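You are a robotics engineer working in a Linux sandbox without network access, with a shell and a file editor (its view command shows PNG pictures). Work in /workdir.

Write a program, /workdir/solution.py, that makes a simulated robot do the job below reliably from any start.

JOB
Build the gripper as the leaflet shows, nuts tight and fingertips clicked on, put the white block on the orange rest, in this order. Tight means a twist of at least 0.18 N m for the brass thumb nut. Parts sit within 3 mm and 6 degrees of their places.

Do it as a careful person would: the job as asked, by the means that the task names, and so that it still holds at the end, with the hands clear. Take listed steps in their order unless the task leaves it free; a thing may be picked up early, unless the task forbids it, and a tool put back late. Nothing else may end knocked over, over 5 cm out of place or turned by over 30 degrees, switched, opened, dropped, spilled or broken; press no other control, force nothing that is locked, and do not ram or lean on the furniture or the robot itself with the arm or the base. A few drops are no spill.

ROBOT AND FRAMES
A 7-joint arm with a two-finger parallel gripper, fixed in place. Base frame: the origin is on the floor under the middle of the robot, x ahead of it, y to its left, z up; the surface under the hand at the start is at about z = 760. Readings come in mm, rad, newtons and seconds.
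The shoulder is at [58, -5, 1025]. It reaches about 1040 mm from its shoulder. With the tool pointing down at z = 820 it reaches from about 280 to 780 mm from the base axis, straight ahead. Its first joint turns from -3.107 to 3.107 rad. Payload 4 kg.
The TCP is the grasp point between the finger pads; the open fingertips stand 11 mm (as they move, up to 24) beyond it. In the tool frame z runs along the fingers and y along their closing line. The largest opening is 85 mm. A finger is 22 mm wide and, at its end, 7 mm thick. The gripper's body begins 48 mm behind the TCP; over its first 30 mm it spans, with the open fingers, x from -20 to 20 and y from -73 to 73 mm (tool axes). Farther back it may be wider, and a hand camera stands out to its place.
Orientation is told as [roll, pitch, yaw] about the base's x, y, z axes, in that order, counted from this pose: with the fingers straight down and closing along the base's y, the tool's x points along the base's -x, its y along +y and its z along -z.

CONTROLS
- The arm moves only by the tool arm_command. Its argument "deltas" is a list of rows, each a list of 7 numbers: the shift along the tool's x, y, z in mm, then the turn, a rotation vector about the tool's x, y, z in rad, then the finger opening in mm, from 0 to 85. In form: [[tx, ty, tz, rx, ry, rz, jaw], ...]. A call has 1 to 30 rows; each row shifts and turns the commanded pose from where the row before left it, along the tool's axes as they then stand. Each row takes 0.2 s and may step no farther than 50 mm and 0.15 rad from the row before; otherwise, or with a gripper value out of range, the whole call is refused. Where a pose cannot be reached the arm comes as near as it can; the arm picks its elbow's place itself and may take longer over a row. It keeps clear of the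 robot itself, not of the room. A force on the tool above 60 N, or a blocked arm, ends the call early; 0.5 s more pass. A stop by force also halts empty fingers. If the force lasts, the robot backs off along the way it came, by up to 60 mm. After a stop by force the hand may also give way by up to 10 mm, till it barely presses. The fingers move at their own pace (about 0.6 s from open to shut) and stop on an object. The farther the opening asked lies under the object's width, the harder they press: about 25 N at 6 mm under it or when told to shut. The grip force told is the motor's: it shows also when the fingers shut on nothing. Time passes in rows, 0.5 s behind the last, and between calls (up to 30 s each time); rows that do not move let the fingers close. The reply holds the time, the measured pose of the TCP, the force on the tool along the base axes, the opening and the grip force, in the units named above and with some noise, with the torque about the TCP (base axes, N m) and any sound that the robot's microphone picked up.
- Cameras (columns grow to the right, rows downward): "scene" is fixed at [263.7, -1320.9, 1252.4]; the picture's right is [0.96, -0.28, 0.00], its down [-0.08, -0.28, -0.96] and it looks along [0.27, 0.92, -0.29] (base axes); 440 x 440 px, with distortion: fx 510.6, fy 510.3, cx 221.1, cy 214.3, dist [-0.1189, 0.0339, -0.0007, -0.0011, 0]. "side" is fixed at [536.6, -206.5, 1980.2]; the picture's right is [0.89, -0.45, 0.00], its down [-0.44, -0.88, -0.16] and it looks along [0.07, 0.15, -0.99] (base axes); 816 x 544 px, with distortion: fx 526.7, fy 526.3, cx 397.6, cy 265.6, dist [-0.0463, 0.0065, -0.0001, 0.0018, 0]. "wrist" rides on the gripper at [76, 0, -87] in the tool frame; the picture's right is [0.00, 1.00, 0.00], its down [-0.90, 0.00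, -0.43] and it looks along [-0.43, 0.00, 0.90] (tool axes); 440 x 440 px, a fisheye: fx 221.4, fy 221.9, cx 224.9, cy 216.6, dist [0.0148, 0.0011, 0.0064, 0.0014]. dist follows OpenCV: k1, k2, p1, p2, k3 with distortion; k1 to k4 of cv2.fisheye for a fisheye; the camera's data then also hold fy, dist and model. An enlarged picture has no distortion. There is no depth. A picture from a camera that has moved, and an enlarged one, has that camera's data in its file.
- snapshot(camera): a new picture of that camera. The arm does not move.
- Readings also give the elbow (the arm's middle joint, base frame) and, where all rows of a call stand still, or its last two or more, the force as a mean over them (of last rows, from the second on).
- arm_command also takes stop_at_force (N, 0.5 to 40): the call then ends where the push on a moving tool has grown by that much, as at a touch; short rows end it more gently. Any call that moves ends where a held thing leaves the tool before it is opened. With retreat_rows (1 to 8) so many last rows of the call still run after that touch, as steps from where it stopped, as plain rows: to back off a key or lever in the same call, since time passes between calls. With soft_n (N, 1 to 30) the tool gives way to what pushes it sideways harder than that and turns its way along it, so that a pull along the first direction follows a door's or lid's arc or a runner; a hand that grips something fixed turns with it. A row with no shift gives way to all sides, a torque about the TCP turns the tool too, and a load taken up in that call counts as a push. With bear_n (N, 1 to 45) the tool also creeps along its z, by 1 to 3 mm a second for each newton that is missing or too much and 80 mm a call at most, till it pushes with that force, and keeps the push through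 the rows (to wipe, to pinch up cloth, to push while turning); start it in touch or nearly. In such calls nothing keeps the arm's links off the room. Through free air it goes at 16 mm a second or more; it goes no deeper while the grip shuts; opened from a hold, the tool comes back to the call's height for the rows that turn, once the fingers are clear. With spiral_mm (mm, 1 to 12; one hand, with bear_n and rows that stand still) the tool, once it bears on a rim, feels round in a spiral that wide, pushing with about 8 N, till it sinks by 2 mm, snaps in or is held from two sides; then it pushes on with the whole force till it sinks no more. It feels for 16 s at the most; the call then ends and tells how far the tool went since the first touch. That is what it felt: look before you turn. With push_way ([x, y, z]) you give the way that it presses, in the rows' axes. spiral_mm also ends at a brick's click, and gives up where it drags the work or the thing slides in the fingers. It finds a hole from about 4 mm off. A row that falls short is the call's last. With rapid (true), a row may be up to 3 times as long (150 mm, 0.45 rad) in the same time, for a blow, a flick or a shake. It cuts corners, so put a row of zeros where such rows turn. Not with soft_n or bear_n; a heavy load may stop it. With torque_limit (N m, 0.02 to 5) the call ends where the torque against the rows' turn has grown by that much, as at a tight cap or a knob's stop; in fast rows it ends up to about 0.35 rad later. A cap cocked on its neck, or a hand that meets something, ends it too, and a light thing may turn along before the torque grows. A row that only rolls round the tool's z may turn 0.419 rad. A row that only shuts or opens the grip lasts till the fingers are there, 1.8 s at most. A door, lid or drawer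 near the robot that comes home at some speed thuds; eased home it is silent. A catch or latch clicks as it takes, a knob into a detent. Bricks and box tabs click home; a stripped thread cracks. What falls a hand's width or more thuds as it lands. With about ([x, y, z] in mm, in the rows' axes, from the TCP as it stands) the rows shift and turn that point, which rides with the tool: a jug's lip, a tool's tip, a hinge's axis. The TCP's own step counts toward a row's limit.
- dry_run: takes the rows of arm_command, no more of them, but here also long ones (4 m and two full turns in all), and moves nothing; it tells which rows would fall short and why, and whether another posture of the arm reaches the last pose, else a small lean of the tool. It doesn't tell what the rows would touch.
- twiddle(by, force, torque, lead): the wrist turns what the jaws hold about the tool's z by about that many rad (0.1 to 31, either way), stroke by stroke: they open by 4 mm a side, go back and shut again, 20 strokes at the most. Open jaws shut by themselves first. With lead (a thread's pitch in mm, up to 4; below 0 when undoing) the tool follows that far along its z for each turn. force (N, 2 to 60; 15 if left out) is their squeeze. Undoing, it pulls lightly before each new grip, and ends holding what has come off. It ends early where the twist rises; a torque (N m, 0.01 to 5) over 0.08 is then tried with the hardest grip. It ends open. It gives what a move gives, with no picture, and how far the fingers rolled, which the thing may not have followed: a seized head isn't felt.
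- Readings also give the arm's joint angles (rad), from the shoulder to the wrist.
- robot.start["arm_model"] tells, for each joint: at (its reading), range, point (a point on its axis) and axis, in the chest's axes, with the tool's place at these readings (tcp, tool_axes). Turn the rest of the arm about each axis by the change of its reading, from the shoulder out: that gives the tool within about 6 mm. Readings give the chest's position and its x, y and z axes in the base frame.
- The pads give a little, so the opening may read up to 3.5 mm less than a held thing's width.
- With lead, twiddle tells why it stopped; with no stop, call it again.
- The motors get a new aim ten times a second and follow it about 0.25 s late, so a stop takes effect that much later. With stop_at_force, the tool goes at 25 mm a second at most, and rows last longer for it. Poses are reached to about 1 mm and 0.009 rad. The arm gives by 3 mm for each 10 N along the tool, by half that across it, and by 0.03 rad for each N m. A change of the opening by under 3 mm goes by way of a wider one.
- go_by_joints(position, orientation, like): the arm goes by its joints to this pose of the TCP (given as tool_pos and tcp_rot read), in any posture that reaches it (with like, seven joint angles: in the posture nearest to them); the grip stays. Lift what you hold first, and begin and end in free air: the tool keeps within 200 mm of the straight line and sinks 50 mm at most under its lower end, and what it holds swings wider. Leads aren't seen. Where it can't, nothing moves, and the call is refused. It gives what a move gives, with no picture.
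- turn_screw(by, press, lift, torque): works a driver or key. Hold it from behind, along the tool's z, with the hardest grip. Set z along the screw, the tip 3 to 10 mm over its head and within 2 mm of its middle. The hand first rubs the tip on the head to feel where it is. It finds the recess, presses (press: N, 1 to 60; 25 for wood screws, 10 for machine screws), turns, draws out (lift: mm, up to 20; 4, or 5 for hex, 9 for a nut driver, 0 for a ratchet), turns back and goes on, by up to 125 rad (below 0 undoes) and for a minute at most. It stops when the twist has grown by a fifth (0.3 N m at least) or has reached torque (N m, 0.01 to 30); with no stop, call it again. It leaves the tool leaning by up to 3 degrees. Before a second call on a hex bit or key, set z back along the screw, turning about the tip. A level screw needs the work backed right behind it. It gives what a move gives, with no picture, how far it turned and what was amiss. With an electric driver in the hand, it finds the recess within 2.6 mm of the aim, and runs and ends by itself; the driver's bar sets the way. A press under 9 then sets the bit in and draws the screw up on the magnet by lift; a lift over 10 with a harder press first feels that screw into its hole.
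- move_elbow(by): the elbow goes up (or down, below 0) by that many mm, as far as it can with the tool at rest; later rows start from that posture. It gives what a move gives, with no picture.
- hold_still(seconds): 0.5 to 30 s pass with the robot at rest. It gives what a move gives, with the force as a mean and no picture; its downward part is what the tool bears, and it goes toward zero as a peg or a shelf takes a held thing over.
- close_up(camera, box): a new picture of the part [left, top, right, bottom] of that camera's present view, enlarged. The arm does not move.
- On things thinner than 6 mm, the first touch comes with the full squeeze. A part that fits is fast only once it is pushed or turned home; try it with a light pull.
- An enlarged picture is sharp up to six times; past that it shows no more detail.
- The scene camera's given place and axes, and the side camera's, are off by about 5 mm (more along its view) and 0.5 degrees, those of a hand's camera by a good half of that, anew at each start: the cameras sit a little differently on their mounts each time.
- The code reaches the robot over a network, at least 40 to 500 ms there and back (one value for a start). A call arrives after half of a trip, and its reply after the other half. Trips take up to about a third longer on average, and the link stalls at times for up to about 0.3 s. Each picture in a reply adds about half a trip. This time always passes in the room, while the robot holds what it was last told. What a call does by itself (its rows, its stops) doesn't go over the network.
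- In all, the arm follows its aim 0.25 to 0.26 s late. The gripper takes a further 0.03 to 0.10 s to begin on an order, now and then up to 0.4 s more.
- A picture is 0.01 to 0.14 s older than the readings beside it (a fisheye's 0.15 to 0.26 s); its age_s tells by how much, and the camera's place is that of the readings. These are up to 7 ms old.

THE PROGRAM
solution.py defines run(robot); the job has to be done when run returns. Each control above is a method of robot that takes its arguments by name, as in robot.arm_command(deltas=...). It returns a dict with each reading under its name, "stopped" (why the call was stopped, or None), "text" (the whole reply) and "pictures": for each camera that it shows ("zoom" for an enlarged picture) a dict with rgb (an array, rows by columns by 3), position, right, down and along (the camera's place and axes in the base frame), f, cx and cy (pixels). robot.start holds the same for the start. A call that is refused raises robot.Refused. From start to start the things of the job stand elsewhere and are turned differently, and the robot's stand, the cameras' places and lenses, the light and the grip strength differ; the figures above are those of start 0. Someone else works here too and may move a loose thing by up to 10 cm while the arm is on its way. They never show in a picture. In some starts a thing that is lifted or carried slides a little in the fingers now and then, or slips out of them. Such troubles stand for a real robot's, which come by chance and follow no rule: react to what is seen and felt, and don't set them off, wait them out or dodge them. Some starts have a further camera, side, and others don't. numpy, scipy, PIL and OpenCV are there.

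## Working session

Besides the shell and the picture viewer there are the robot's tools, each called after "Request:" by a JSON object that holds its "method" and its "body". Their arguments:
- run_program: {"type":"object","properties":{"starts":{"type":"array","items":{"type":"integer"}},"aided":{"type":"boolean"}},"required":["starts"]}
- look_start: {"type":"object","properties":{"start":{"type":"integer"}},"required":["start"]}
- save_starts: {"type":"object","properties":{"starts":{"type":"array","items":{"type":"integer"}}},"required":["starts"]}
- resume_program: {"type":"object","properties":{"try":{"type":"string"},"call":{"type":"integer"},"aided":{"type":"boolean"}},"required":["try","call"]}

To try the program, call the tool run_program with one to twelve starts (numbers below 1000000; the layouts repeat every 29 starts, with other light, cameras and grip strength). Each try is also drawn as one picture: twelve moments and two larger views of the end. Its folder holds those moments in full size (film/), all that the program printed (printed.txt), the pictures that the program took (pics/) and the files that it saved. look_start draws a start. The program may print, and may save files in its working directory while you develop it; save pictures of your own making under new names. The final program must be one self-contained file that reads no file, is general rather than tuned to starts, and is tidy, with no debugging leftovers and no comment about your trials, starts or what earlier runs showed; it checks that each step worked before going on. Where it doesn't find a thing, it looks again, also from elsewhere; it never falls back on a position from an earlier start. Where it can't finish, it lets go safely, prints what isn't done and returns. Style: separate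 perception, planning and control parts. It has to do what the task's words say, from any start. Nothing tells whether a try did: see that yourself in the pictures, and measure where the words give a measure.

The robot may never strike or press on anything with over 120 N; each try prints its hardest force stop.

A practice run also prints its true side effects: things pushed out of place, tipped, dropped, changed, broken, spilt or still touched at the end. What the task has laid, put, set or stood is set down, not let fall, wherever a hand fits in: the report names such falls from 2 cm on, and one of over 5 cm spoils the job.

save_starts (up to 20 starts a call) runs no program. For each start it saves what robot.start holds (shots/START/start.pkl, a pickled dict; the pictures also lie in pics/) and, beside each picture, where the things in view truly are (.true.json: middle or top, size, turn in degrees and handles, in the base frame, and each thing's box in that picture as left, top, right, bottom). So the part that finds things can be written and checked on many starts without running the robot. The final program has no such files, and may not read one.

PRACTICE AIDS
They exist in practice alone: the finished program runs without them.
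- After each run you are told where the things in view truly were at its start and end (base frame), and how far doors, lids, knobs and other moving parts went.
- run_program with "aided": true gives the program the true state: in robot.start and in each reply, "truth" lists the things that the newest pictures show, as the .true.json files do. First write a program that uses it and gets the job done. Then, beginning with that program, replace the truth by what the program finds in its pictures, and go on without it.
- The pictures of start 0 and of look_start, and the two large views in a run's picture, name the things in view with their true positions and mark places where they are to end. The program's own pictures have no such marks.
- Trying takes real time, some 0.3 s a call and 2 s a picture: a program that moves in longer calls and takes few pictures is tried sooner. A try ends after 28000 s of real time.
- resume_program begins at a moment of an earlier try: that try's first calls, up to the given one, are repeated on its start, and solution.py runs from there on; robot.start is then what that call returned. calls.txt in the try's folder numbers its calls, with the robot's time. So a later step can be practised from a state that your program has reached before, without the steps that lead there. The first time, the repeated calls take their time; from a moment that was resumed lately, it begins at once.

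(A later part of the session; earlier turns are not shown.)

```bash
cd /workdir; cat src/s30_find.py
```

```text
# ======================================================================================
# Perception: finding the loose parts
# ======================================================================================

EDGE_BINS, TEMPLATE_POINTS = 12, 48
Sighting = namedtuple("Sighting", "kind frame grade evidence")


class Ground:
    """The table, and the boards and boxes that lie on it as (solid, frame).

    A part that leans on something there may have its middle higher than when it lies flat, by `prop` at the most.
    """

    def __init__(self, table_z, prop=12.0):
        self.table_z, self.prop, self.slabs = table_z, prop, []

    def height(self, points, margin=0.0):
        heights = np.full(np.shape(points)[:-1], self.table_z)
        for solid, frame in self.slabs:
            over = np.all(np.abs(apply(inverse(frame), points)[..., :2]) < solid.high[:2] + margin, axis=-1)
            heights = np.where(over, np.maximum(heights, frame[2, 3] + solid.high[2]), heights)
        return heights

    def gap(self, points, margin=0.0):
        return float(np.min(points[:, 2] - self.height(points, margin)))


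def sphere_points(count):
    z = 1 - 2 * (np.arange(count) + 0.5) / count
    around = np.arange(count) * np.pi * (3 - np.sqrt(5))
    return np.c_[np.sqrt(1 - z * z) * np.cos(around), np.sqrt(1 - z * z) * np.sin(around), z]


VIEW_DIRECTIONS = sphere_points(240)


def fair_weights(places, normals, weights, near):
    """Weights for edge points in a picture such that edges which fall together count once,
    and such that all sides of the outline count about alike, however short they are."""
    offsets = places[:, None] - places
    crowd = (dot(offsets, offsets) < near ** 2) & (np.abs(normals @ normals.T) > 0.8)
    once = weights / crowd.sum(1)
    outward = normals * np.where(dot(normals, places - places.mean(0)) < 0, -1, 1)[:, None]
    alike = (outward @ outward.T > 0.92) @ once
    return once, once / (alike + 0.06 * once.sum())


@lru_cache(maxsize=None)
def template_points(solid):
    """For each of the view directions, a fixed number of the edge points that show from there."""
    table = []
    for direction in VIEW_DIRECTIONS:
        index, outline = solid.edges_seen_from(solid.centre + 300 * direction)
        axes = axes_along(direction, X)[:, :2]
        normals = unit(np.cross(solid.tangents[index], direction) @ axes)
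        weights = solid.weights[index] * np.where(outline, 1.0, 0.6)
        weights = np.cumsum(fair_weights(solid.points[index] @ axes, normals, weights, 2.6)[1])
        shares = (np.arange(TEMPLATE_POINTS) + 0.5) / TEMPLATE_POINTS
        table.append(index[np.searchsorted(weights, shares * weights[-1])])
    return np.array(table)


@lru_cache(maxsize=None)
def attitudes(kind, spacing_degrees, anyhow, prop):
    """The rotations in which a part may lie, with the height of its middle over its lowest point."""
    solid, ups = kind.solid, []
    depth = solid.centre - solid.corners
    for up in np.vstack([Z, Y, -Y, X, -X, -Z, sphere_points(1500)]):
        is_new = not ups or np.max(kind.twins @ up @ np.transpose(ups)) < np.cos(spacing_degrees * DEG)
        if is_new and np.max(depth @ up) < np.max(depth[:, 2]) + prop and (anyhow or kind.is_usual(up)):
            ups.append(up)
    yaws = np.linspace(0, 2 * np.pi, 4 * int(max(0.3 * solid.radius, 5)), endpoint=False)
    rotations = np.array([turn(Z * yaw) @ turn(shortest_turn(up, Z)) for up in ups for yaw in yaws])
    return rotations, np.max(rotations[:, 2] @ depth.T, axis=1)


def colour_classes(rgb):
    """For each colour of parts, which pixels could have it."""
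    hue, saturation, value = hue_saturation_value(rgb)
    brownish_or_bluish = ((hue > 8) & (hue < 50) & (value < 0.6)) | ((hue > 180) & (hue < 212))
    pale = saturation < np.where(brownish_or_bluish, 0.17, 0.3)
    red = ((hue < 11) | (hue > 335)) & (saturation > 0.25) & (value > 0.2)
    brass = (hue > 29) & (hue < 70) & (saturation > 0.45)
    return {"grey": pale, "white": pale & (value > 0.35), "red": red,
            "brass": brass | ((value > 0.9) & (hue < 100)),
            "blue": (hue > 198) & (hue < 235) & (saturation > 0.38),
            "dark": (pale & (value < 0.6)) | red | brass}


def turn_apart(kind, a, b):
    """The angle between two rotations of a part, given its symmetry."""
    return np.arccos(np.clip((np.max(np.einsum("ij,kij->k", a.T @ b, kind.twins)) - 1) / 2, -1, 1))


class Scan:
    """A picture laid flat on a level chart, for finding parts by their colours and outlines."""

    BORDER = 90

    def __init__(self, view, middle, half):
        self.view, self.chart = view, Chart(pose(middle), half, half, 1.0)
        self.known = view.shows(view.project(self.chart.points), 1)
        smooth = cv2.GaussianBlur(view.rgb, (0, 0), max(0.3, 0.4 / view.pixel_size(middle)))
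        self.rgb = self.chart.painted(smooth, view.project)
        self.explained = np.zeros(self.known.shape, np.uint8)

    def flattened(self, points):
        """The chart's cells in which points show."""
        eye = self.view.eye
        return self.chart.cells(eye + (points - eye) * (self.chart.frame[2, 3] - eye[2]) / (points - eye)[..., 2:])

    def explain(self, things):
        """Leaves the edges of known things, given as (solid, frame), out of the search."""
        for solid, frame in things:
            points = apply(frame, solid.points[solid.edges_seen_from(apply(inverse(frame), self.view.eye))[0]])
            for cell in np.rint(self.flattened(points[~self.view.blocked(points)])).astype(int):
                cv2.circle(self.explained, tuple(map(int, cell)), 2, 1, -1)

    @cached_property
    def responses(self):
        """For each direction, how clear an edge across it runs through or near each cell."""
        smooth = cv2.GaussianBlur(self.rgb.astype(np.float32), (0, 0), 0.7)
        by_x, by_y = cv2.Sobel(smooth, -1, 1, 0, scale=0.125), cv2.Sobel(smooth, -1, 0, 1, scale=0.125)
        xx, yy, xy = (by_x * by_x).mean(2), (by_y * by_y).mean(2), (by_x * by_y).mean(2)
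        contrast = np.maximum(np.sqrt(xx + yy) - 0.5, 0) / (cv2.blur(smooth.mean(2), (5, 5)) + 40)
        contrast *= cv2.erode(self.known.astype(np.uint8), np.ones((7, 7), np.uint8)) * (1 - self.explained)
        peak = contrast / np.maximum(cv2.dilate(contrast, np.ones((3, 3), np.uint8)), 1e-6)
        strength, doubled = peak ** 2 * contrast / (contrast + 0.02), np.arctan2(2 * xy, xx - yy)
        layers = []
        for angle in np.arange(EDGE_BINS) * 2 * np.pi / EDGE_BINS:
            layer = strength * np.maximum(np.cos(doubled - angle), 0) ** 2
            layers.append(sum(cv2.dilate(layer, cv2.getStructuringElement(cv2.MORPH_ELLIPSE, (size, size)))
                              for size in (3, 5, 7)) / 3)
        border = (0, 0), (self.BORDER, self.BORDER), (self.BORDER, self.BORDER)
        return np.pad((255 * np.array(layers)).astype(np.uint8), border)

    @cached_property
    def seeds(self):
        """For each colour of parts, the cells where the middle of such a part could show."""
        filled = np.where(self.known[..., None], self.rgb, np.median(self.rgb[self.known], axis=0).astype(np.uint8))
        usual = cv2.medianBlur(filled, 71).astype(int)
        change = filled - usual
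        odd = np.abs(change).max(2) + 1.5 * np.ptp(change, axis=2) > 14 + 0.12 * usual.max(2)
        colour, bright = colour_classes(self.rgb), self.rgb.max(2)

        def patches(mask, least_width, margin):
            discs = [cv2.getStructuringElement(cv2.MORPH_ELLIPSE, (size, size))
                     for size in (least_width, least_width + 2 * margin)]
            return cv2.dilate(cv2.erode(mask.astype(np.uint8), discs[0]), discs[1]) > 0

        marks = (colour["red"] | colour["brass"]) & odd & (bright > 70)
        return {"grey": patches(odd & colour["grey"] & (bright > 50), 7, 1),
                "white": patches(odd & colour["white"] & (bright > 140), 4, 3),
                "brass": patches(odd & colour["brass"] & (bright > 70), 6, 3),
                "blue": patches(odd & colour["blue"], 9, 0),
                "red": patches(colour["red"] & (bright > 90), 29, -6),
                "dark": (patches(odd & colour["dark"] & (bright < 140), 11, 2)
                         | patches(marks, 3, 16) & patches(colour["dark"], 11, 0) & ~patches(marks, 15, 4))}

    def search(self, kind, cells, floor_z, rotations_and_heights, spacing_degrees, keep):
        """The best distinct poses of a part whose middle shows in one of the cells, as (score, frame)."""
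        solid, eye = kind.solid, self.view.eye
        rotations, heights = rotations_and_heights

        def middles(cell, z):
            ray = self.chart.places(cell) - eye
            return eye + ray * (np.asarray(z)[..., None] - eye[2]) / ray[2]

        centres = middles(cells.mean(0), floor_z + heights)
        facing = np.einsum("nji,nj->ni", rotations, eye - centres) @ VIEW_DIRECTIONS.T
        index = template_points(solid)[np.argmax(facing, axis=1)]
        points = centres[:, None] + (solid.points[index] - solid.centre) @ rotations.transpose(0, 2, 1)
        flat = self.flattened(points)
        along = self.flattened(points + solid.tangents[index] @ rotations.transpose(0, 2, 1)) - flat
        bins = np.rint(np.arctan2(-along[..., 0], along[..., 1]) * EDGE_BINS / np.pi).astype(np.int32) % EDGE_BINS
        offsets = np.clip(np.rint(flat - cells.mean(0)), -self.BORDER, self.BORDER).astype(np.int32) + self.BORDER
        rows, columns = self.responses.shape[1:]
        places = (bins * rows + offsets[..., 1]) * columns + offsets[..., 0]
        scores = np.zeros((len(rotations), len(cells)), np.uint16)
        for place in places.T:
            scores += self.responses.ravel()[place[:, None] + cells[:, 1] * columns + cells[:, 0]]
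        found = []
        for best in np.argsort(scores.max(1))[::-1][:40 * keep]:
            rotation, cell = rotations[best], np.argmax(scores[best])
            if all(turn_apart(kind, rotation, other[:3, :3]) > 1.4 * spacing_degrees * DEG for _, other in found):
                place = middles(cells[cell], floor_z + heights[best]) - rotation @ solid.centre
                found.append((scores[best, cell] / (255 * TEMPLATE_POINTS), pose(place, rotation)))
                if len(found) == keep:
                    break
        return found


def middle_of(kind, frame):
    return apply(frame, kind.solid.centre)


def misfit(kind, frame, goal):
    """How far a part is from a goal, as a share of what the job allows (3 mm and 6 degrees)."""
    askew = turn_apart(kind, frame[:3, :3], goal[:3, :3])
    if kind.is_round:
        askew = min(angle_between(frame[:3, :3] @ twin[:, 2], goal[:3, 2]) for twin in kind.twins)
    return max(length(middle_of(kind, frame) - middle_of(kind, goal)) / 3, askew / (6 * DEG))


def colour_grade(view, kind, frame):
    """How well (0 to 1) a part's outline is filled with its colour, and holds that colour in."""
    points = apply(frame, kind.solid.skin)
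    pixels, size = view.project(points), view.pixel_size(middle_of(kind, frame))
    shown = view.shows(pixels[::3]) & ~view.blocked(points[::3])
    if shown.sum() < 10:
        return 0.0
    inside = sample(view.rgb, pixels[::3][shown][None])
    coloured = colour_classes(inside)[kind.colour][0]
    corner = pixels.min(0) - 10 / size
    cells = np.rint((pixels - corner) * size).astype(int)
    mask = np.ones(cells.max(0) + 11, np.uint8)
    mask[cells[:, 0], cells[:, 1]] = 0
    ring = corner + np.argwhere(np.abs(cv2.distanceTransform(mask, cv2.DIST_L2, 3) - 4) < 0.6) / size
    outside = sample(view.rgb, ring[None])[0].astype(float)
    own = np.median(inside[0], axis=0)
    leak = np.mean(np.abs(outside - own).max(1) + np.ptp(outside - own, axis=1) < 6 + 0.08 * own.max())
    return min(1.0, 0.25 + coloured.mean()) * min(1.0, 0.2 + shown.mean()) * np.clip(1.1 - 2 * leak, 0.5, 1)


def edge_grade(view, kind, frame):
    """How well (0 to 1) a picture bears out a part's edges, and how much edge there is to see."""
    matches = match_edges(view, kind.solid, frame, 2.4, limit=300)
    if matches is None:
        return 0.0, 0.0
    near = 2.6 / view.pixel_size(middle_of(kind, frame))
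    once, fair = fair_weights(matches.pixels, matches.normals, matches.weights, near)
    hits = matches.strength * np.exp(-0.5 * (matches.offsets / 1.2) ** 2)
    return np.average(hits, weights=fair), 5.2 * once.sum()


def judged(views, kind, frame, by_colour=True):
    """A sighting: how well the pictures bear out its edges and colour, and how much edge it explains."""
    grades, edges = np.transpose([edge_grade(view, kind, frame) for view in views])
    grade = np.mean(grades * [colour_grade(view, kind, frame) if by_colour else 1.0 for view in views])
    return Sighting(kind, frame, grade, (grade - 0.3) * edges.mean())


def fit_on_ground(view, kind, frame, ground):
    """A part's pose from one picture: how far away it is follows from its lying on the ground."""
    for reach, rounds in ((4.0, 5), (2.5, 4)):
        ray = middle_of(kind, frame) - view.eye
        drop = np.clip(ground.gap(apply(frame, kind.solid.corners), -2), -12, 12)
        frame = shifted(frame, -ray * drop / ray[2])
        frame = fit_pose([view], kind.solid, frame, reach, springs=np.diag([0, 0, 10, 0, 0, 0]), rounds=rounds)
    return frame


def overlap(a, b):
    """Whether two sightings claim the same room, and so cannot both be true."""
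    if length(middle_of(a.kind, a.frame) - middle_of(b.kind, b.frame)) > a.kind.solid.radius + b.kind.solid.radius:
        return False
    small, large = sorted((a, b), key=lambda sighting: sighting.kind.solid.radius)
    points = [apply(sighting.frame, sighting.kind.solid.skin)[:, :2] for sighting in (small, large)]
    return np.mean(cKDTree(points[1]).query(points[0][::5])[0] < 2.5) > 0.4


def distinct(sightings):
    kept = []
    for sighting in sorted(sightings, key=lambda sighting: -sighting.evidence):
        if not any(overlap(sighting, other) for other in kept):
            kept.append(sighting)
    return kept


def find_parts(scan, kinds, ground, allowed, tumbled):
    """Sightings of loose parts in the allowed cells of a wide picture's scan. Tumbled kinds may lie anyhow."""
    sightings = []
    for kind in kinds:
        cells = np.argwhere((scan.seeds[kind.colour] & scan.known & allowed)[::3, ::3])[:, ::-1] * 3
        groups, guesses = cells[:, 0] // 45 * 100 + cells[:, 1] // 45, []
        for group in np.unique(groups):
            some = cells[groups == group]
            floor_z = min(ground.height(scan.chart.places(some)).mean(), ground.table_z + BOARD.high[2])
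            guesses += scan.search(kind, some, floor_z, attitudes(kind, 28, kind in tumbled, ground.prop), 28, keep=2)
        tried = []
        for score, frame in sorted(guesses, key=lambda guess: -guess[0]):
            rivals = [other for other, place in tried if length(place - middle_of(kind, frame)) < kind.solid.radius]
            if score > 0.36 and len(rivals) < 3 and score > 0.85 * max(rivals, default=0):
                tried.append((score, middle_of(kind, frame)))
                sighting = judged([scan.view], kind, fit_on_ground(scan.view, kind, frame, ground))
                if sighting.grade > 0.3:
                    sightings.append(sighting)
    return distinct(sightings)


def settled(views, kind, frame, ground):
    """The best sighting near a pose. A part that may well lie flat on one of its sides is taken to."""
    solid = kind.solid
    free = judged(views, kind, fit_pose(views, solid, frame, 1.5, rounds=5))
    up = free.frame[2, :3]
    sides = [Z, -Z] + ([unit(up * (1, 1, 0))] if kind.is_round else [X, -X, Y, -Y])
    side = max(sides, key=lambda side: side @ up)
    if angle_between(side, up) > 25 * DEG:
        return free
    level = turned_about(free.frame, shortest_turn(free.frame[:3, :3] @ side, Z), middle_of(kind, free.frame))
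    level = fit_pose(views, solid, level, 2.5, springs=level_springs(False), rounds=7)
    gap = ground.gap(apply(level, solid.corners), -1)
    if abs(gap) < 2.5:
        level = fit_pose(views, solid, shifted(level, -Z * gap), 1.0, springs=level_springs(True), rounds=4)
    level = judged(views, kind, level)
    return level if level.grade > free.grade - (0.07 if abs(gap) < 2.5 else 0.0) else free


def line_darkness(views, frame, line, normals, across):
    """How much darker a line on a part is than what lies a step across it, or None where it does not show."""
    profiles = []
    lines = apply(frame, line + np.linspace(-2, 2, 17)[:, None, None] * across)
    for view in views:
        facing = (dot(normals @ frame[:3, :3].T, unit(view.eye - lines[8])) > 0.25) & ~view.blocked(lines[8])
        if facing.any():
            profiles.append(np.log(sample(view.rgb, view.project(lines[:, facing])).mean(2) + 10))
    if not profiles:
        return None
    profile = np.hstack(profiles).mean(1)
    return float(np.max(np.minimum(profile[:-8], profile[8:]) - profile[4:-4]))


def right_way_up(views, frame):
    """A fingertip's outline is the same upside down, but it has a slot below and a groove near its top."""
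    places, directions = spread_along(rectangle(-15, 15, -10.85, 10.85), 0.5)

    def likelihood(option):
        groove = line_darkness(views, option, at_height(places, GROOVE_Z), np.cross(at_height(directions, 0), Z), Z)
        slot = line_darkness(views, option, np.linspace(-5 * X, 5 * X, 20), -Z, 4.5 * Y)
        return (groove or 0.0) + (0.0 if slot is None else min(slot, 0.3) - 0.12)

    return max(frame, turned_about(frame, frame[:3, 0] * np.pi, middle_of(FINGERTIP, frame)), key=likelihood)


def identify(views, kinds, near, ground, tumbled=()):
    """The sighting that best explains close pictures of the spot near a point."""
    guesses, floor_z = [], float(ground.height(near))
    for view in views:
        scan = Scan(view, near, max(kind.solid.radius for kind in kinds) + 25)
        cells = np.argwhere(np.linalg.norm(scan.chart.points - near, axis=2)[::2, ::2] < 15)[:, ::-1] * 2
        for kind in kinds:
            found = scan.search(kind, cells, floor_z, attitudes(kind, 16, kind in tumbled, ground.prop), 16, keep=5)
            guesses += [(score, kind, frame, view) for score, frame in found]
    guesses.sort(key=lambda guess: -guess[0] * guess[1].solid.radius ** 0.2)

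    def fitted(kind, guess):
        sighting = judged(views, kind, fit_pose(views, kind.solid, guess, 5.0, rounds=10))
        afloat = abs(ground.gap(apply(sighting.frame, kind.solid.corners), -1))
        return sighting._replace(evidence=sighting.evidence * np.clip(1.1 - afloat / 25, 0.6, 1))

    best = max((fitted(kind, fit_on_ground(view, kind, frame, ground)) for _, kind, frame, view in guesses[:12]),
               key=lambda sighting: sighting.evidence)
    if best.kind in tumbled:
        waist = best.kind.pinches[0].frame
        overturned = fitted(best.kind, best.frame @ waist @ pose(rotation=turn(X * np.pi)) @ inverse(waist))
        best = max(best, overturned, key=lambda sighting: sighting.evidence)
    best = settled(views, best.kind, best.frame, ground)
    return best._replace(frame=right_way_up(views, best.frame)) if best.kind is FINGERTIP else best


def find_slabs(views, solid, chart, masks):
    """Mats or boards, as (solid, frame), from the large patches of masks; a patch may show only a part of one."""
    fits, kept = [], []
    for mask, least_width in itertools.product(masks, (13, 4)):
        for patch, *sides, _ in chart.rectangles(opened(mask, least_width)):
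            is_known = any(grade > 0.75 and length((frame - patch)[:3, 3]) < solid.high[1] for grade, frame in fits)
            if 1.4 < np.prod(sides / solid.high[:2]) < 8 and not is_known:
                for way_x, way_y, yaw in itertools.product((1, -1), (1, -1), (0, np.pi / 2)):
                    spare = np.divide(sides, 2) - np.abs(turn(Z * yaw) @ solid.high)[:2]
                    guess = patch @ flat_pose(*spare * (way_x, way_y), -solid.high[2], yaw)
                    frame = fit_pose(views, solid, guess, 12, springs=level_springs(True))
                    fits.append((support(views, solid, frame, tolerance=2.0), frame))
    for grade, frame in sorted(fits, key=lambda fit: -fit[0]):
        if grade > 0.5 and all(length((frame - other)[:3, 3]) > 2 * solid.high[1] for other in kept):
            kept.append(frame)
    return [(solid, frame) for frame in kept]


def find_mats(views, jig):
    """The blue mats at the two ends of the jig."""
    chart = Chart(jig @ pose(Z * MAT.high[2]), 700, 300, 3.0)
    colours = [cv2.split(chart.painted(view.rgb, view.project)) for view in views]
    beside_jig = np.abs(apply(inverse(jig), chart.points)[..., 0]) > JIG.high[0] + 6
    mats = find_slabs(views, MAT, chart, [
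        beside_jig & np.any([(red < most_red * blue) & (blue > least_blue) for red, _, blue in colours], axis=0)
        for least_blue in (90, 130) for most_red in (0.87, 0.94, 0.78)])
    return [(solid, frame) for solid, frame in mats if abs(apply(inverse(jig), frame[:3, 3])[1]) < 170]


def find_board(views, jig):
    """The dark board behind the jig."""
    chart = Chart(jig @ pose((0, JIG.high[1] + 200, BOARD.high[2])), 500, 195, 3.0)
    colours = [cv2.split(cv2.blur(chart.painted(view.rgb, view.project), (3, 3))) for view in views]
    return find_slabs(views, BOARD, chart, [
        np.any([(red < most_red * green) & (green > 8) & (green < 150) for red, green, _ in colours], axis=0)
        for most_red in (1.02, 0.96, 1.08, 1.14)])


def find_block(view, table_z):
    """The best sighting of the white block in a wide picture, at whatever height it lies, or None."""
    chart = Chart(pose(view.ground_point(table_z)), 330, 330, 1.5)
    _, saturation, value = hue_saturation_value(chart.painted(view.rgb, view.project))
    patches = [entry for most in (0.15, 0.05) for entry in chart.rectangles(opened((saturation < most) & (value > 0.6), 9))]
    size, sightings = BLOCK.solid.high - BLOCK.solid.low, []
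    for patch, long_side, short_side, fill in patches:
        for top in table_z + size[2] + np.arange(0, 200, 15):
            scale = (view.eye[2] - top) / (view.eye[2] - table_z)
            spare = size[0] - scale * long_side
            if fill > 0.8 and 0.9 < scale * short_side / size[1] < 1.35 and -14 < spare < 55:
                middle = view.eye + scale * (patch[:3, 3] - view.eye) - Z * size[2]
                for end in (-1, 1) if spare > 8 else (0,):
                    guess = pose(middle + end * spare / 2 * patch[:3, 0], patch[:3, :3])
                    sightings.append(judged([view], BLOCK, fit_pose([view], BLOCK.solid, guess, 5,
                                                                    springs=level_springs(False))))
    return max(sightings, key=lambda sighting: sighting.grade, default=None)


def find_carton(views, block, table_z):
    """The box on which the block lies, as (solid, frame)."""
    height = block[2, 3] - table_z
    carton = slab_shape(*CARTON_SIZE, height)
    frames = [fit_pose(views, carton, shifted(block @ flat_pose(x, y, 0, yaw * DEG), -height * Z), 10,
                       springs=level_springs(True))
              for x, y, yaw in itertools.product((-36, -18, 0, 18, 36), (-8, 8), (-8, 0, 8))]
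    return carton, max(frames, key=partial(support, views, carton))


def find_in_hand(view, kind, expected):
    """Where a held part is: about where it is expected, unless it has clearly sunk or pitched between the pads."""
    axes, pivot = view.tool[:3, :3], apply(view.tool, 18 * Z)
    at_pads = block_diag(axes.T, axes.T)
    at_pads[:3, 3:] = axes.T @ np.cross(pivot - middle_of(kind, expected), np.eye(3))

    def fitted(guess, sink_spring, pitch_spring):
        springs = at_pads.T @ np.diag([12, 40, sink_spring, 3e4, pitch_spring, 1.5e4]) @ at_pads
        return judged([view], kind, fit_pose([view], kind.solid, guess, 2.0, springs=springs), by_colour=False)

    kept = fitted(expected, 12, 1.5e4)
    slid = max((fitted(shifted(turned_about(expected, axes[:, 1] * pitch, pivot), -sink * way_out(view.tool)), 2, 1e3)
                for sink in (1, 3.5, 6, 8.5) for pitch in (0, -0.1, 0.1)), key=lambda sighting: sighting.grade)
    return slid if slid.grade > kept.grade + 0.07 else kept


def find_on_seat(views, kind, seat):
    """Where a part is that should be seated: level and fully down, unless the pictures clearly show otherwise."""
    def fitted(height, springs):
        frame = fit_pose(views, kind.solid, shifted(seat, height * Z), 3.5, springs=springs, rounds=12)
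        return judged(views, kind, frame, by_colour=False)

    down = fitted(0, level_springs(True))
    raised = max((fitted(height, np.diag([0, 0, 0, 2e3, 2e3, 0])) for height in (0, 3, 6, 10, 14, 19, 25)),
                 key=lambda sighting: sighting.grade)
    return raised if raised.grade > down.grade + 0.08 else down
```

```bash
cd /workdir; cat src/s40_state.py src/s50_reach.py
```

```text
class Bench:
    """What is known of the work place: the jig, what is seated on it, and the loose parts as last seen."""

    # The strip along the table's edge, in the jig's frame, in which loose parts are looked for.
    WORK_AREA = np.array([(-640, -330), (640, 290)])

    def __init__(self):
        self.ground, self.jig = Ground(TABLE_Z), None
        self.seated, self.glimpsed, self.examined, self.felt, self.tumbled = [], [], [], [], set()

    def assembly(self):
        """The jig and the seated parts, as (solid, frame)."""
        return ([] if self.jig is None else [(JIG, self.jig)]) + [(part.kind.solid, part.frame) for part in self.seated]

    def things(self, but=None):
        loose = [(part.kind.solid, part.frame) for part in self.glimpsed + self.examined if part is not but]
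        return self.assembly() + loose + self.felt

    def cartons(self):
        return [(solid, frame) for solid, frame in self.ground.slabs if solid not in (MAT, BOARD)]

    def is_over_jig(self, point, margin=0.0):
        return bool(np.all(np.abs(apply(inverse(self.jig), point)[:2]) < JIG.high[:2] + margin))

    def is_in_work_area(self, points, margin=0.0):
        places = apply(inverse(self.jig), points)[..., :2]
        return np.all((places > self.WORK_AREA[0] - margin) & (places < self.WORK_AREA[1] + margin), axis=-1)

    def is_possible(self, part):
        """Whether a sighting lies in the work area, and takes no room that the jig or a seated part has."""
        skin = apply(part.frame, part.kind.solid.skin) + 3 * Z
        on_seat = [other for other in self.seated if other.kind.colour == part.kind.colour
                   and length(middle_of(other.kind, other.frame) - middle_of(part.kind, part.frame)) < 7]
        taken = np.any([solid.contains(apply(inverse(frame), skin)) for solid, frame in self.assembly()], axis=0)
        return self.is_in_work_area(middle_of(part.kind, part.frame)) and not on_seat and taken.mean() < 0.2

    def ground_under(self, part):
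        """What a part lies on: on the jig, that may be at any height."""
        if self.is_over_jig(middle_of(part.kind, part.frame), 5):
            return Ground(apply(part.frame, part.kind.solid.corners)[:, 2].min(), prop=40.0)
        return self.ground

    def has(self, kind):
        """Whether a loose part of a kind has been seen closely."""
        return any(part.kind is kind for part in self.examined)

    def unseated_kinds(self):
        return list(dict.fromkeys(step.kind for step in STEPS[len(self.seated):]))

    def forget(self, part):
        self.glimpsed = [other for other in self.glimpsed if other is not part]
        self.examined = [other for other in self.examined if other is not part]

    def note_glimpses(self, sightings):
        self.glimpsed = [sighting for sighting in distinct(self.glimpsed + list(filter(self.is_possible, sightings)))
                         if not any(overlap(sighting, other) for other in self.examined)]

    def note_examined(self, part):
        for other in self.glimpsed + self.examined:
            if overlap(part, other):
                self.forget(other)
        self.examined.append(part)

    def note_touch(self, tool, opening):
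        """Notes that something unseen stands under one of the open fingers."""
        for side, pad in zip((1, -1), apply(tool, box_lattice(hand_boxes(opening)[:2]))):
            x, y, _ = apply(tool, (0, side * (opening / 2 + PATCH.high[0]), tip_reach(opening)))
            self.felt.append((PATCH, flat_pose(x, y, pad[:, 2].min() - 1.5 - PATCH.high[2], heading(tool[:3, 1]))))

    def neighbours(self, part, within):
        """What has only been glimpsed, next to a part or on the jig."""
        tree = cKDTree(apply(part.frame, part.kind.solid.corners)[:, :2])
        return [other for other in self.glimpsed if self.is_over_jig(middle_of(other.kind, other.frame))
                or tree.query(apply(other.frame, other.kind.solid.skin)[::10, :2])[0].min() < within]

    def open_ground(self, scan):
        """The cells of a scan in which neither the jig nor a carton shows."""
        mask = np.ones(scan.known.shape, np.uint8)
        for solid, frame in self.assembly() + self.cartons():
            cells = scan.flattened(apply(frame, solid.corners))
            cv2.fillConvexPoly(mask, cv2.convexHull(np.clip(cells, -3000, 3000).astype(np.int32)), 0)
        return mask > 0


def find_on_jig(views, kind, bench):
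    """Sightings of a part that lies on the jig at any of its levels, as all of the pictures bear them out."""
    guesses = []
    for view in views:
        scan = Scan(view, view.ground_point(bench.jig[2, 3] + PLATE_Z), 190)
        scan.explain(bench.assembly())
        for level, prop in ((BASE_Z, 40.0), (PLATE_Z, 25.0), (DECK_Z - 4, 12.0)):
            ground = Ground(bench.jig[2, 3] + level, prop)
            guesses += find_parts(scan, [kind], ground, ~bench.open_ground(scan), [kind])
    sightings = [judged(views, kind, fit_pose(views, kind.solid, guess.frame, 4)) for guess in guesses]
    return distinct(sighting for sighting in sightings if sighting.grade > 0.28 and bench.is_possible(sighting))

# ======================================================================================
# Planning: reach and paths
# ======================================================================================

def yaw_of(tool):
    """The tool's turn about the vertical, with its lean taken out (0: closing along the base's y)."""
    return np.arctan2(-tool[..., 1, 0] - tool[..., 0, 1], tool[..., 1, 1] - tool[..., 0, 0])


def lean_of(tool):
    return np.arccos(np.clip(-tool[..., 2, 2], -1, 1))


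class Reach:
    """What the arm can reach with its elbow straight up."""

    def __init__(self, start):
        self.shoulder = np.array(start["chest position"], float) + np.r_[start["arm_model"]["point"][0][:2], 0]

    def azimuth(self, point):
        return np.arctan2(point[..., 1] - self.shoulder[1], point[..., 0] - self.shoulder[0])

    def distance(self, point):
        return length((point - self.shoulder)[:2])

    def easy_yaw(self, point):
        """The tool's yaw that leaves the last joint in the middle of its range."""
        return self.azimuth(point) + np.pi

    def _wrist(self, tool):
        return tool[..., :3, 3] - WRIST_LENGTH * tool[..., :3, 2] - self.shoulder

    def joints(self, tool):
        """Approximate joint angles for a tool pose, or for a stack of them."""
        wrist = self._wrist(tool)
        span, azimuth = np.linalg.norm(wrist, axis=-1), np.arctan2(wrist[..., 1], wrist[..., 0])
        elbow = np.arccos(np.clip((span ** 2 - UPPER_ARM ** 2 - FOREARM ** 2) / (2 * UPPER_ARM * FOREARM), -1, 1))
        upper = (np.arccos(wrist[..., 2] / span)
                 - np.arctan2(FOREARM * np.sin(elbow), UPPER_ARM + FOREARM * np.cos(elbow)))
        left = unit(np.cross(Z, wrist))
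        forearm = np.cross(left, Z) * np.sin(upper + elbow)[..., None] + Z * np.cos(upper + elbow)[..., None]
        hinge = np.cross(forearm, tool[..., :3, 2]) + 0.02 * left
        side = np.where(dot(hinge, left) < 0, -1, 1)
        hinge = hinge * side[..., None]
        return np.stack([azimuth, upper, 0 * span, elbow,
                         np.arctan2(dot(hinge, np.cross(left, forearm)), dot(hinge, left)),
                         side * np.arccos(np.clip(dot(forearm, tool[..., :3, 2]), -1, 1)),
                         np.arctan2(dot(hinge, tool[..., :3, 0]), -dot(hinge, tool[..., :3, 1]))], axis=-1)

    def tool(self, joints):
        """The tool's pose for given joint angles."""
        frame = pose(self.shoulder)
        chain = ((Z, 0), (Y, UPPER_ARM), (-Z, 0), (Y, FOREARM), (-Z, 0), (Y, WRIST_LENGTH), (-Z, 0))
        for angle, (axis, link) in zip(joints, chain):
            frame = frame @ pose(rotation=turn(axis * angle)) @ pose(Z * link)
        return frame @ flat_pose(0, 0, 0, np.pi)

    def strain(self, tool):
        """0 for an easy pose, growing toward the joints' ends, infinite beyond them. Takes stacks of poses."""
        wrist, joints = self._wrist(tool), np.abs(self.joints(tool))
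        span = np.linalg.norm(wrist, axis=-1)
        margins = np.stack([(728 - span) / 25, (span - 250) / 30, (1.98 - joints[..., 5]) / 0.15,
                            (2.92 - joints[..., 6]) / 0.5, (np.hypot(wrist[..., 0], wrist[..., 1]) - 150) / 50])
        cost = np.sum(np.clip(1 - margins, 0, 1) ** 2, axis=0) + np.clip(1 - joints[..., 5] / 0.35, 0, 1)
        return np.where(margins.min(0) < 0, np.inf, cost)

    def sweep(self, joints, goal):
        """The tool's poses on the way to a goal when all joints turn evenly."""
        end = self.joints(goal)
        count = int(np.max(np.abs(end - joints) * (32, 32, 20, 26, 14, 14, 7.5))) + 2
        return np.array([self.tool(between) for between in np.linspace(joints, end, count)])

    def viewpoints(self, target, seen_at, yaw):
        """Tool poses that have the target at a place in the tool's frame, the easiest and nearest to yaw first."""
        azimuth = self.azimuth(target)
        leans = [turn(turn(Z * azimuth) @ Y * lean * DEG) for lean in range(-50, 31, 5)]
        rotations = np.array([lean @ turn(Z * (yaw + spin * DEG)) @ DOWN
                              for lean in leans for spin in range(0, 360, 15)])
        tools = np.tile(np.eye(4), (len(rotations), 1, 1))
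        tools[:, :3, :3], tools[:, :3, 3] = rotations, target - rotations @ np.asarray(seen_at, float)
        cost = self.strain(tools) + 2.5 * lean_of(tools) + 0.4 * np.abs(wrap(yaw_of(tools) - yaw))
        return [tools[index] for index in np.argsort(cost) if np.isfinite(cost[index])]


class Airspace:
    """How high the hand has to fly over the bench."""

    CELL, CELLS = 10.0, 260

    def __init__(self, reach, bench, unseen_height):
        """Things that have not been seen are taken to be that high in the work area, and far higher outside it."""
        self.reach = reach
        heights = np.full((self.CELLS, self.CELLS), bench.ground.table_z + unseen_height, np.float32)
        if bench.jig is not None:
            places = (np.indices(heights.shape + (1,)).reshape(3, -1).T - self.CELLS / 2) * self.CELL
            heights[~bench.is_in_work_area(places, 75).reshape(heights.shape)] = bench.ground.table_z + 170
        for solid, frame in bench.things() + bench.cartons():
            points = apply(frame, solid.skin)
            np.maximum.at(heights, self._cells(points), points[:, 2])
        self.heights = cv2.dilate(heights, np.ones((5, 5), np.uint8))

    def _cells(self, points):
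        cells = np.clip(points[..., :2] / self.CELL + self.CELLS / 2, 0, self.CELLS - 1).astype(int)
        return cells[..., 0], cells[..., 1]

    def headroom(self, tools, body):
        """The least height of points that ride with the tool over what is below them, at any of the tool's poses."""
        points = body @ np.swapaxes(tools[..., :3, :3], -1, -2) + tools[..., None, :3, 3]
        return float(np.min(points[..., 2] - self.heights[self._cells(points)]))

    def raised(self, tool, height):
        """The tool lifted to a height at least, and drawn in or leant where the arm is too short for that."""
        tool = shifted(tool, Z * max(0.0, height - tool[2, 3]))
        outward = unit((tool[:3, 3] - self.reach.shoulder) * (1, 1, 0))
        way = -1 if self.reach.distance(tool[:3, 3] - WRIST_LENGTH * tool[:3, 2]) > 450 else 1
        for _ in range(20):
            if np.isfinite(self.reach.strain(tool)):
                break
            tool = shifted(tool, 4 * way * outward)
        return tool

    def route(self, start, joints, goal, body):
        """The poses over the start and over the goal between which the arm can swing freely."""
        for height in np.arange(min(start[2, 3], goal[2, 3]), 1250, 12):
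            first, last = self.raised(start, height), self.raised(goal, height)
            posture = joints + self.reach.joints(first) - self.reach.joints(start)
            if self.headroom(np.concatenate([[first, last], self.reach.sweep(posture, last)]), body) > 14:
                break
        return first, last

    def low_path(self, start, joints, goal, body):
        """Poses from over the start to over the goal, each no higher than it has to be."""
        tools = [start, *self.reach.sweep(joints, goal)[1:-1], goal]
        heights = maximum_filter1d([tool[2, 3] + 9 - self.headroom(tool, body) for tool in tools], 5)
        heights[-1] = max(heights[-1], goal[2, 3])
        return [self.raised(shifted(tool, Z * (height - tool[2, 3])), height) for tool, height in zip(tools, heights)]
```

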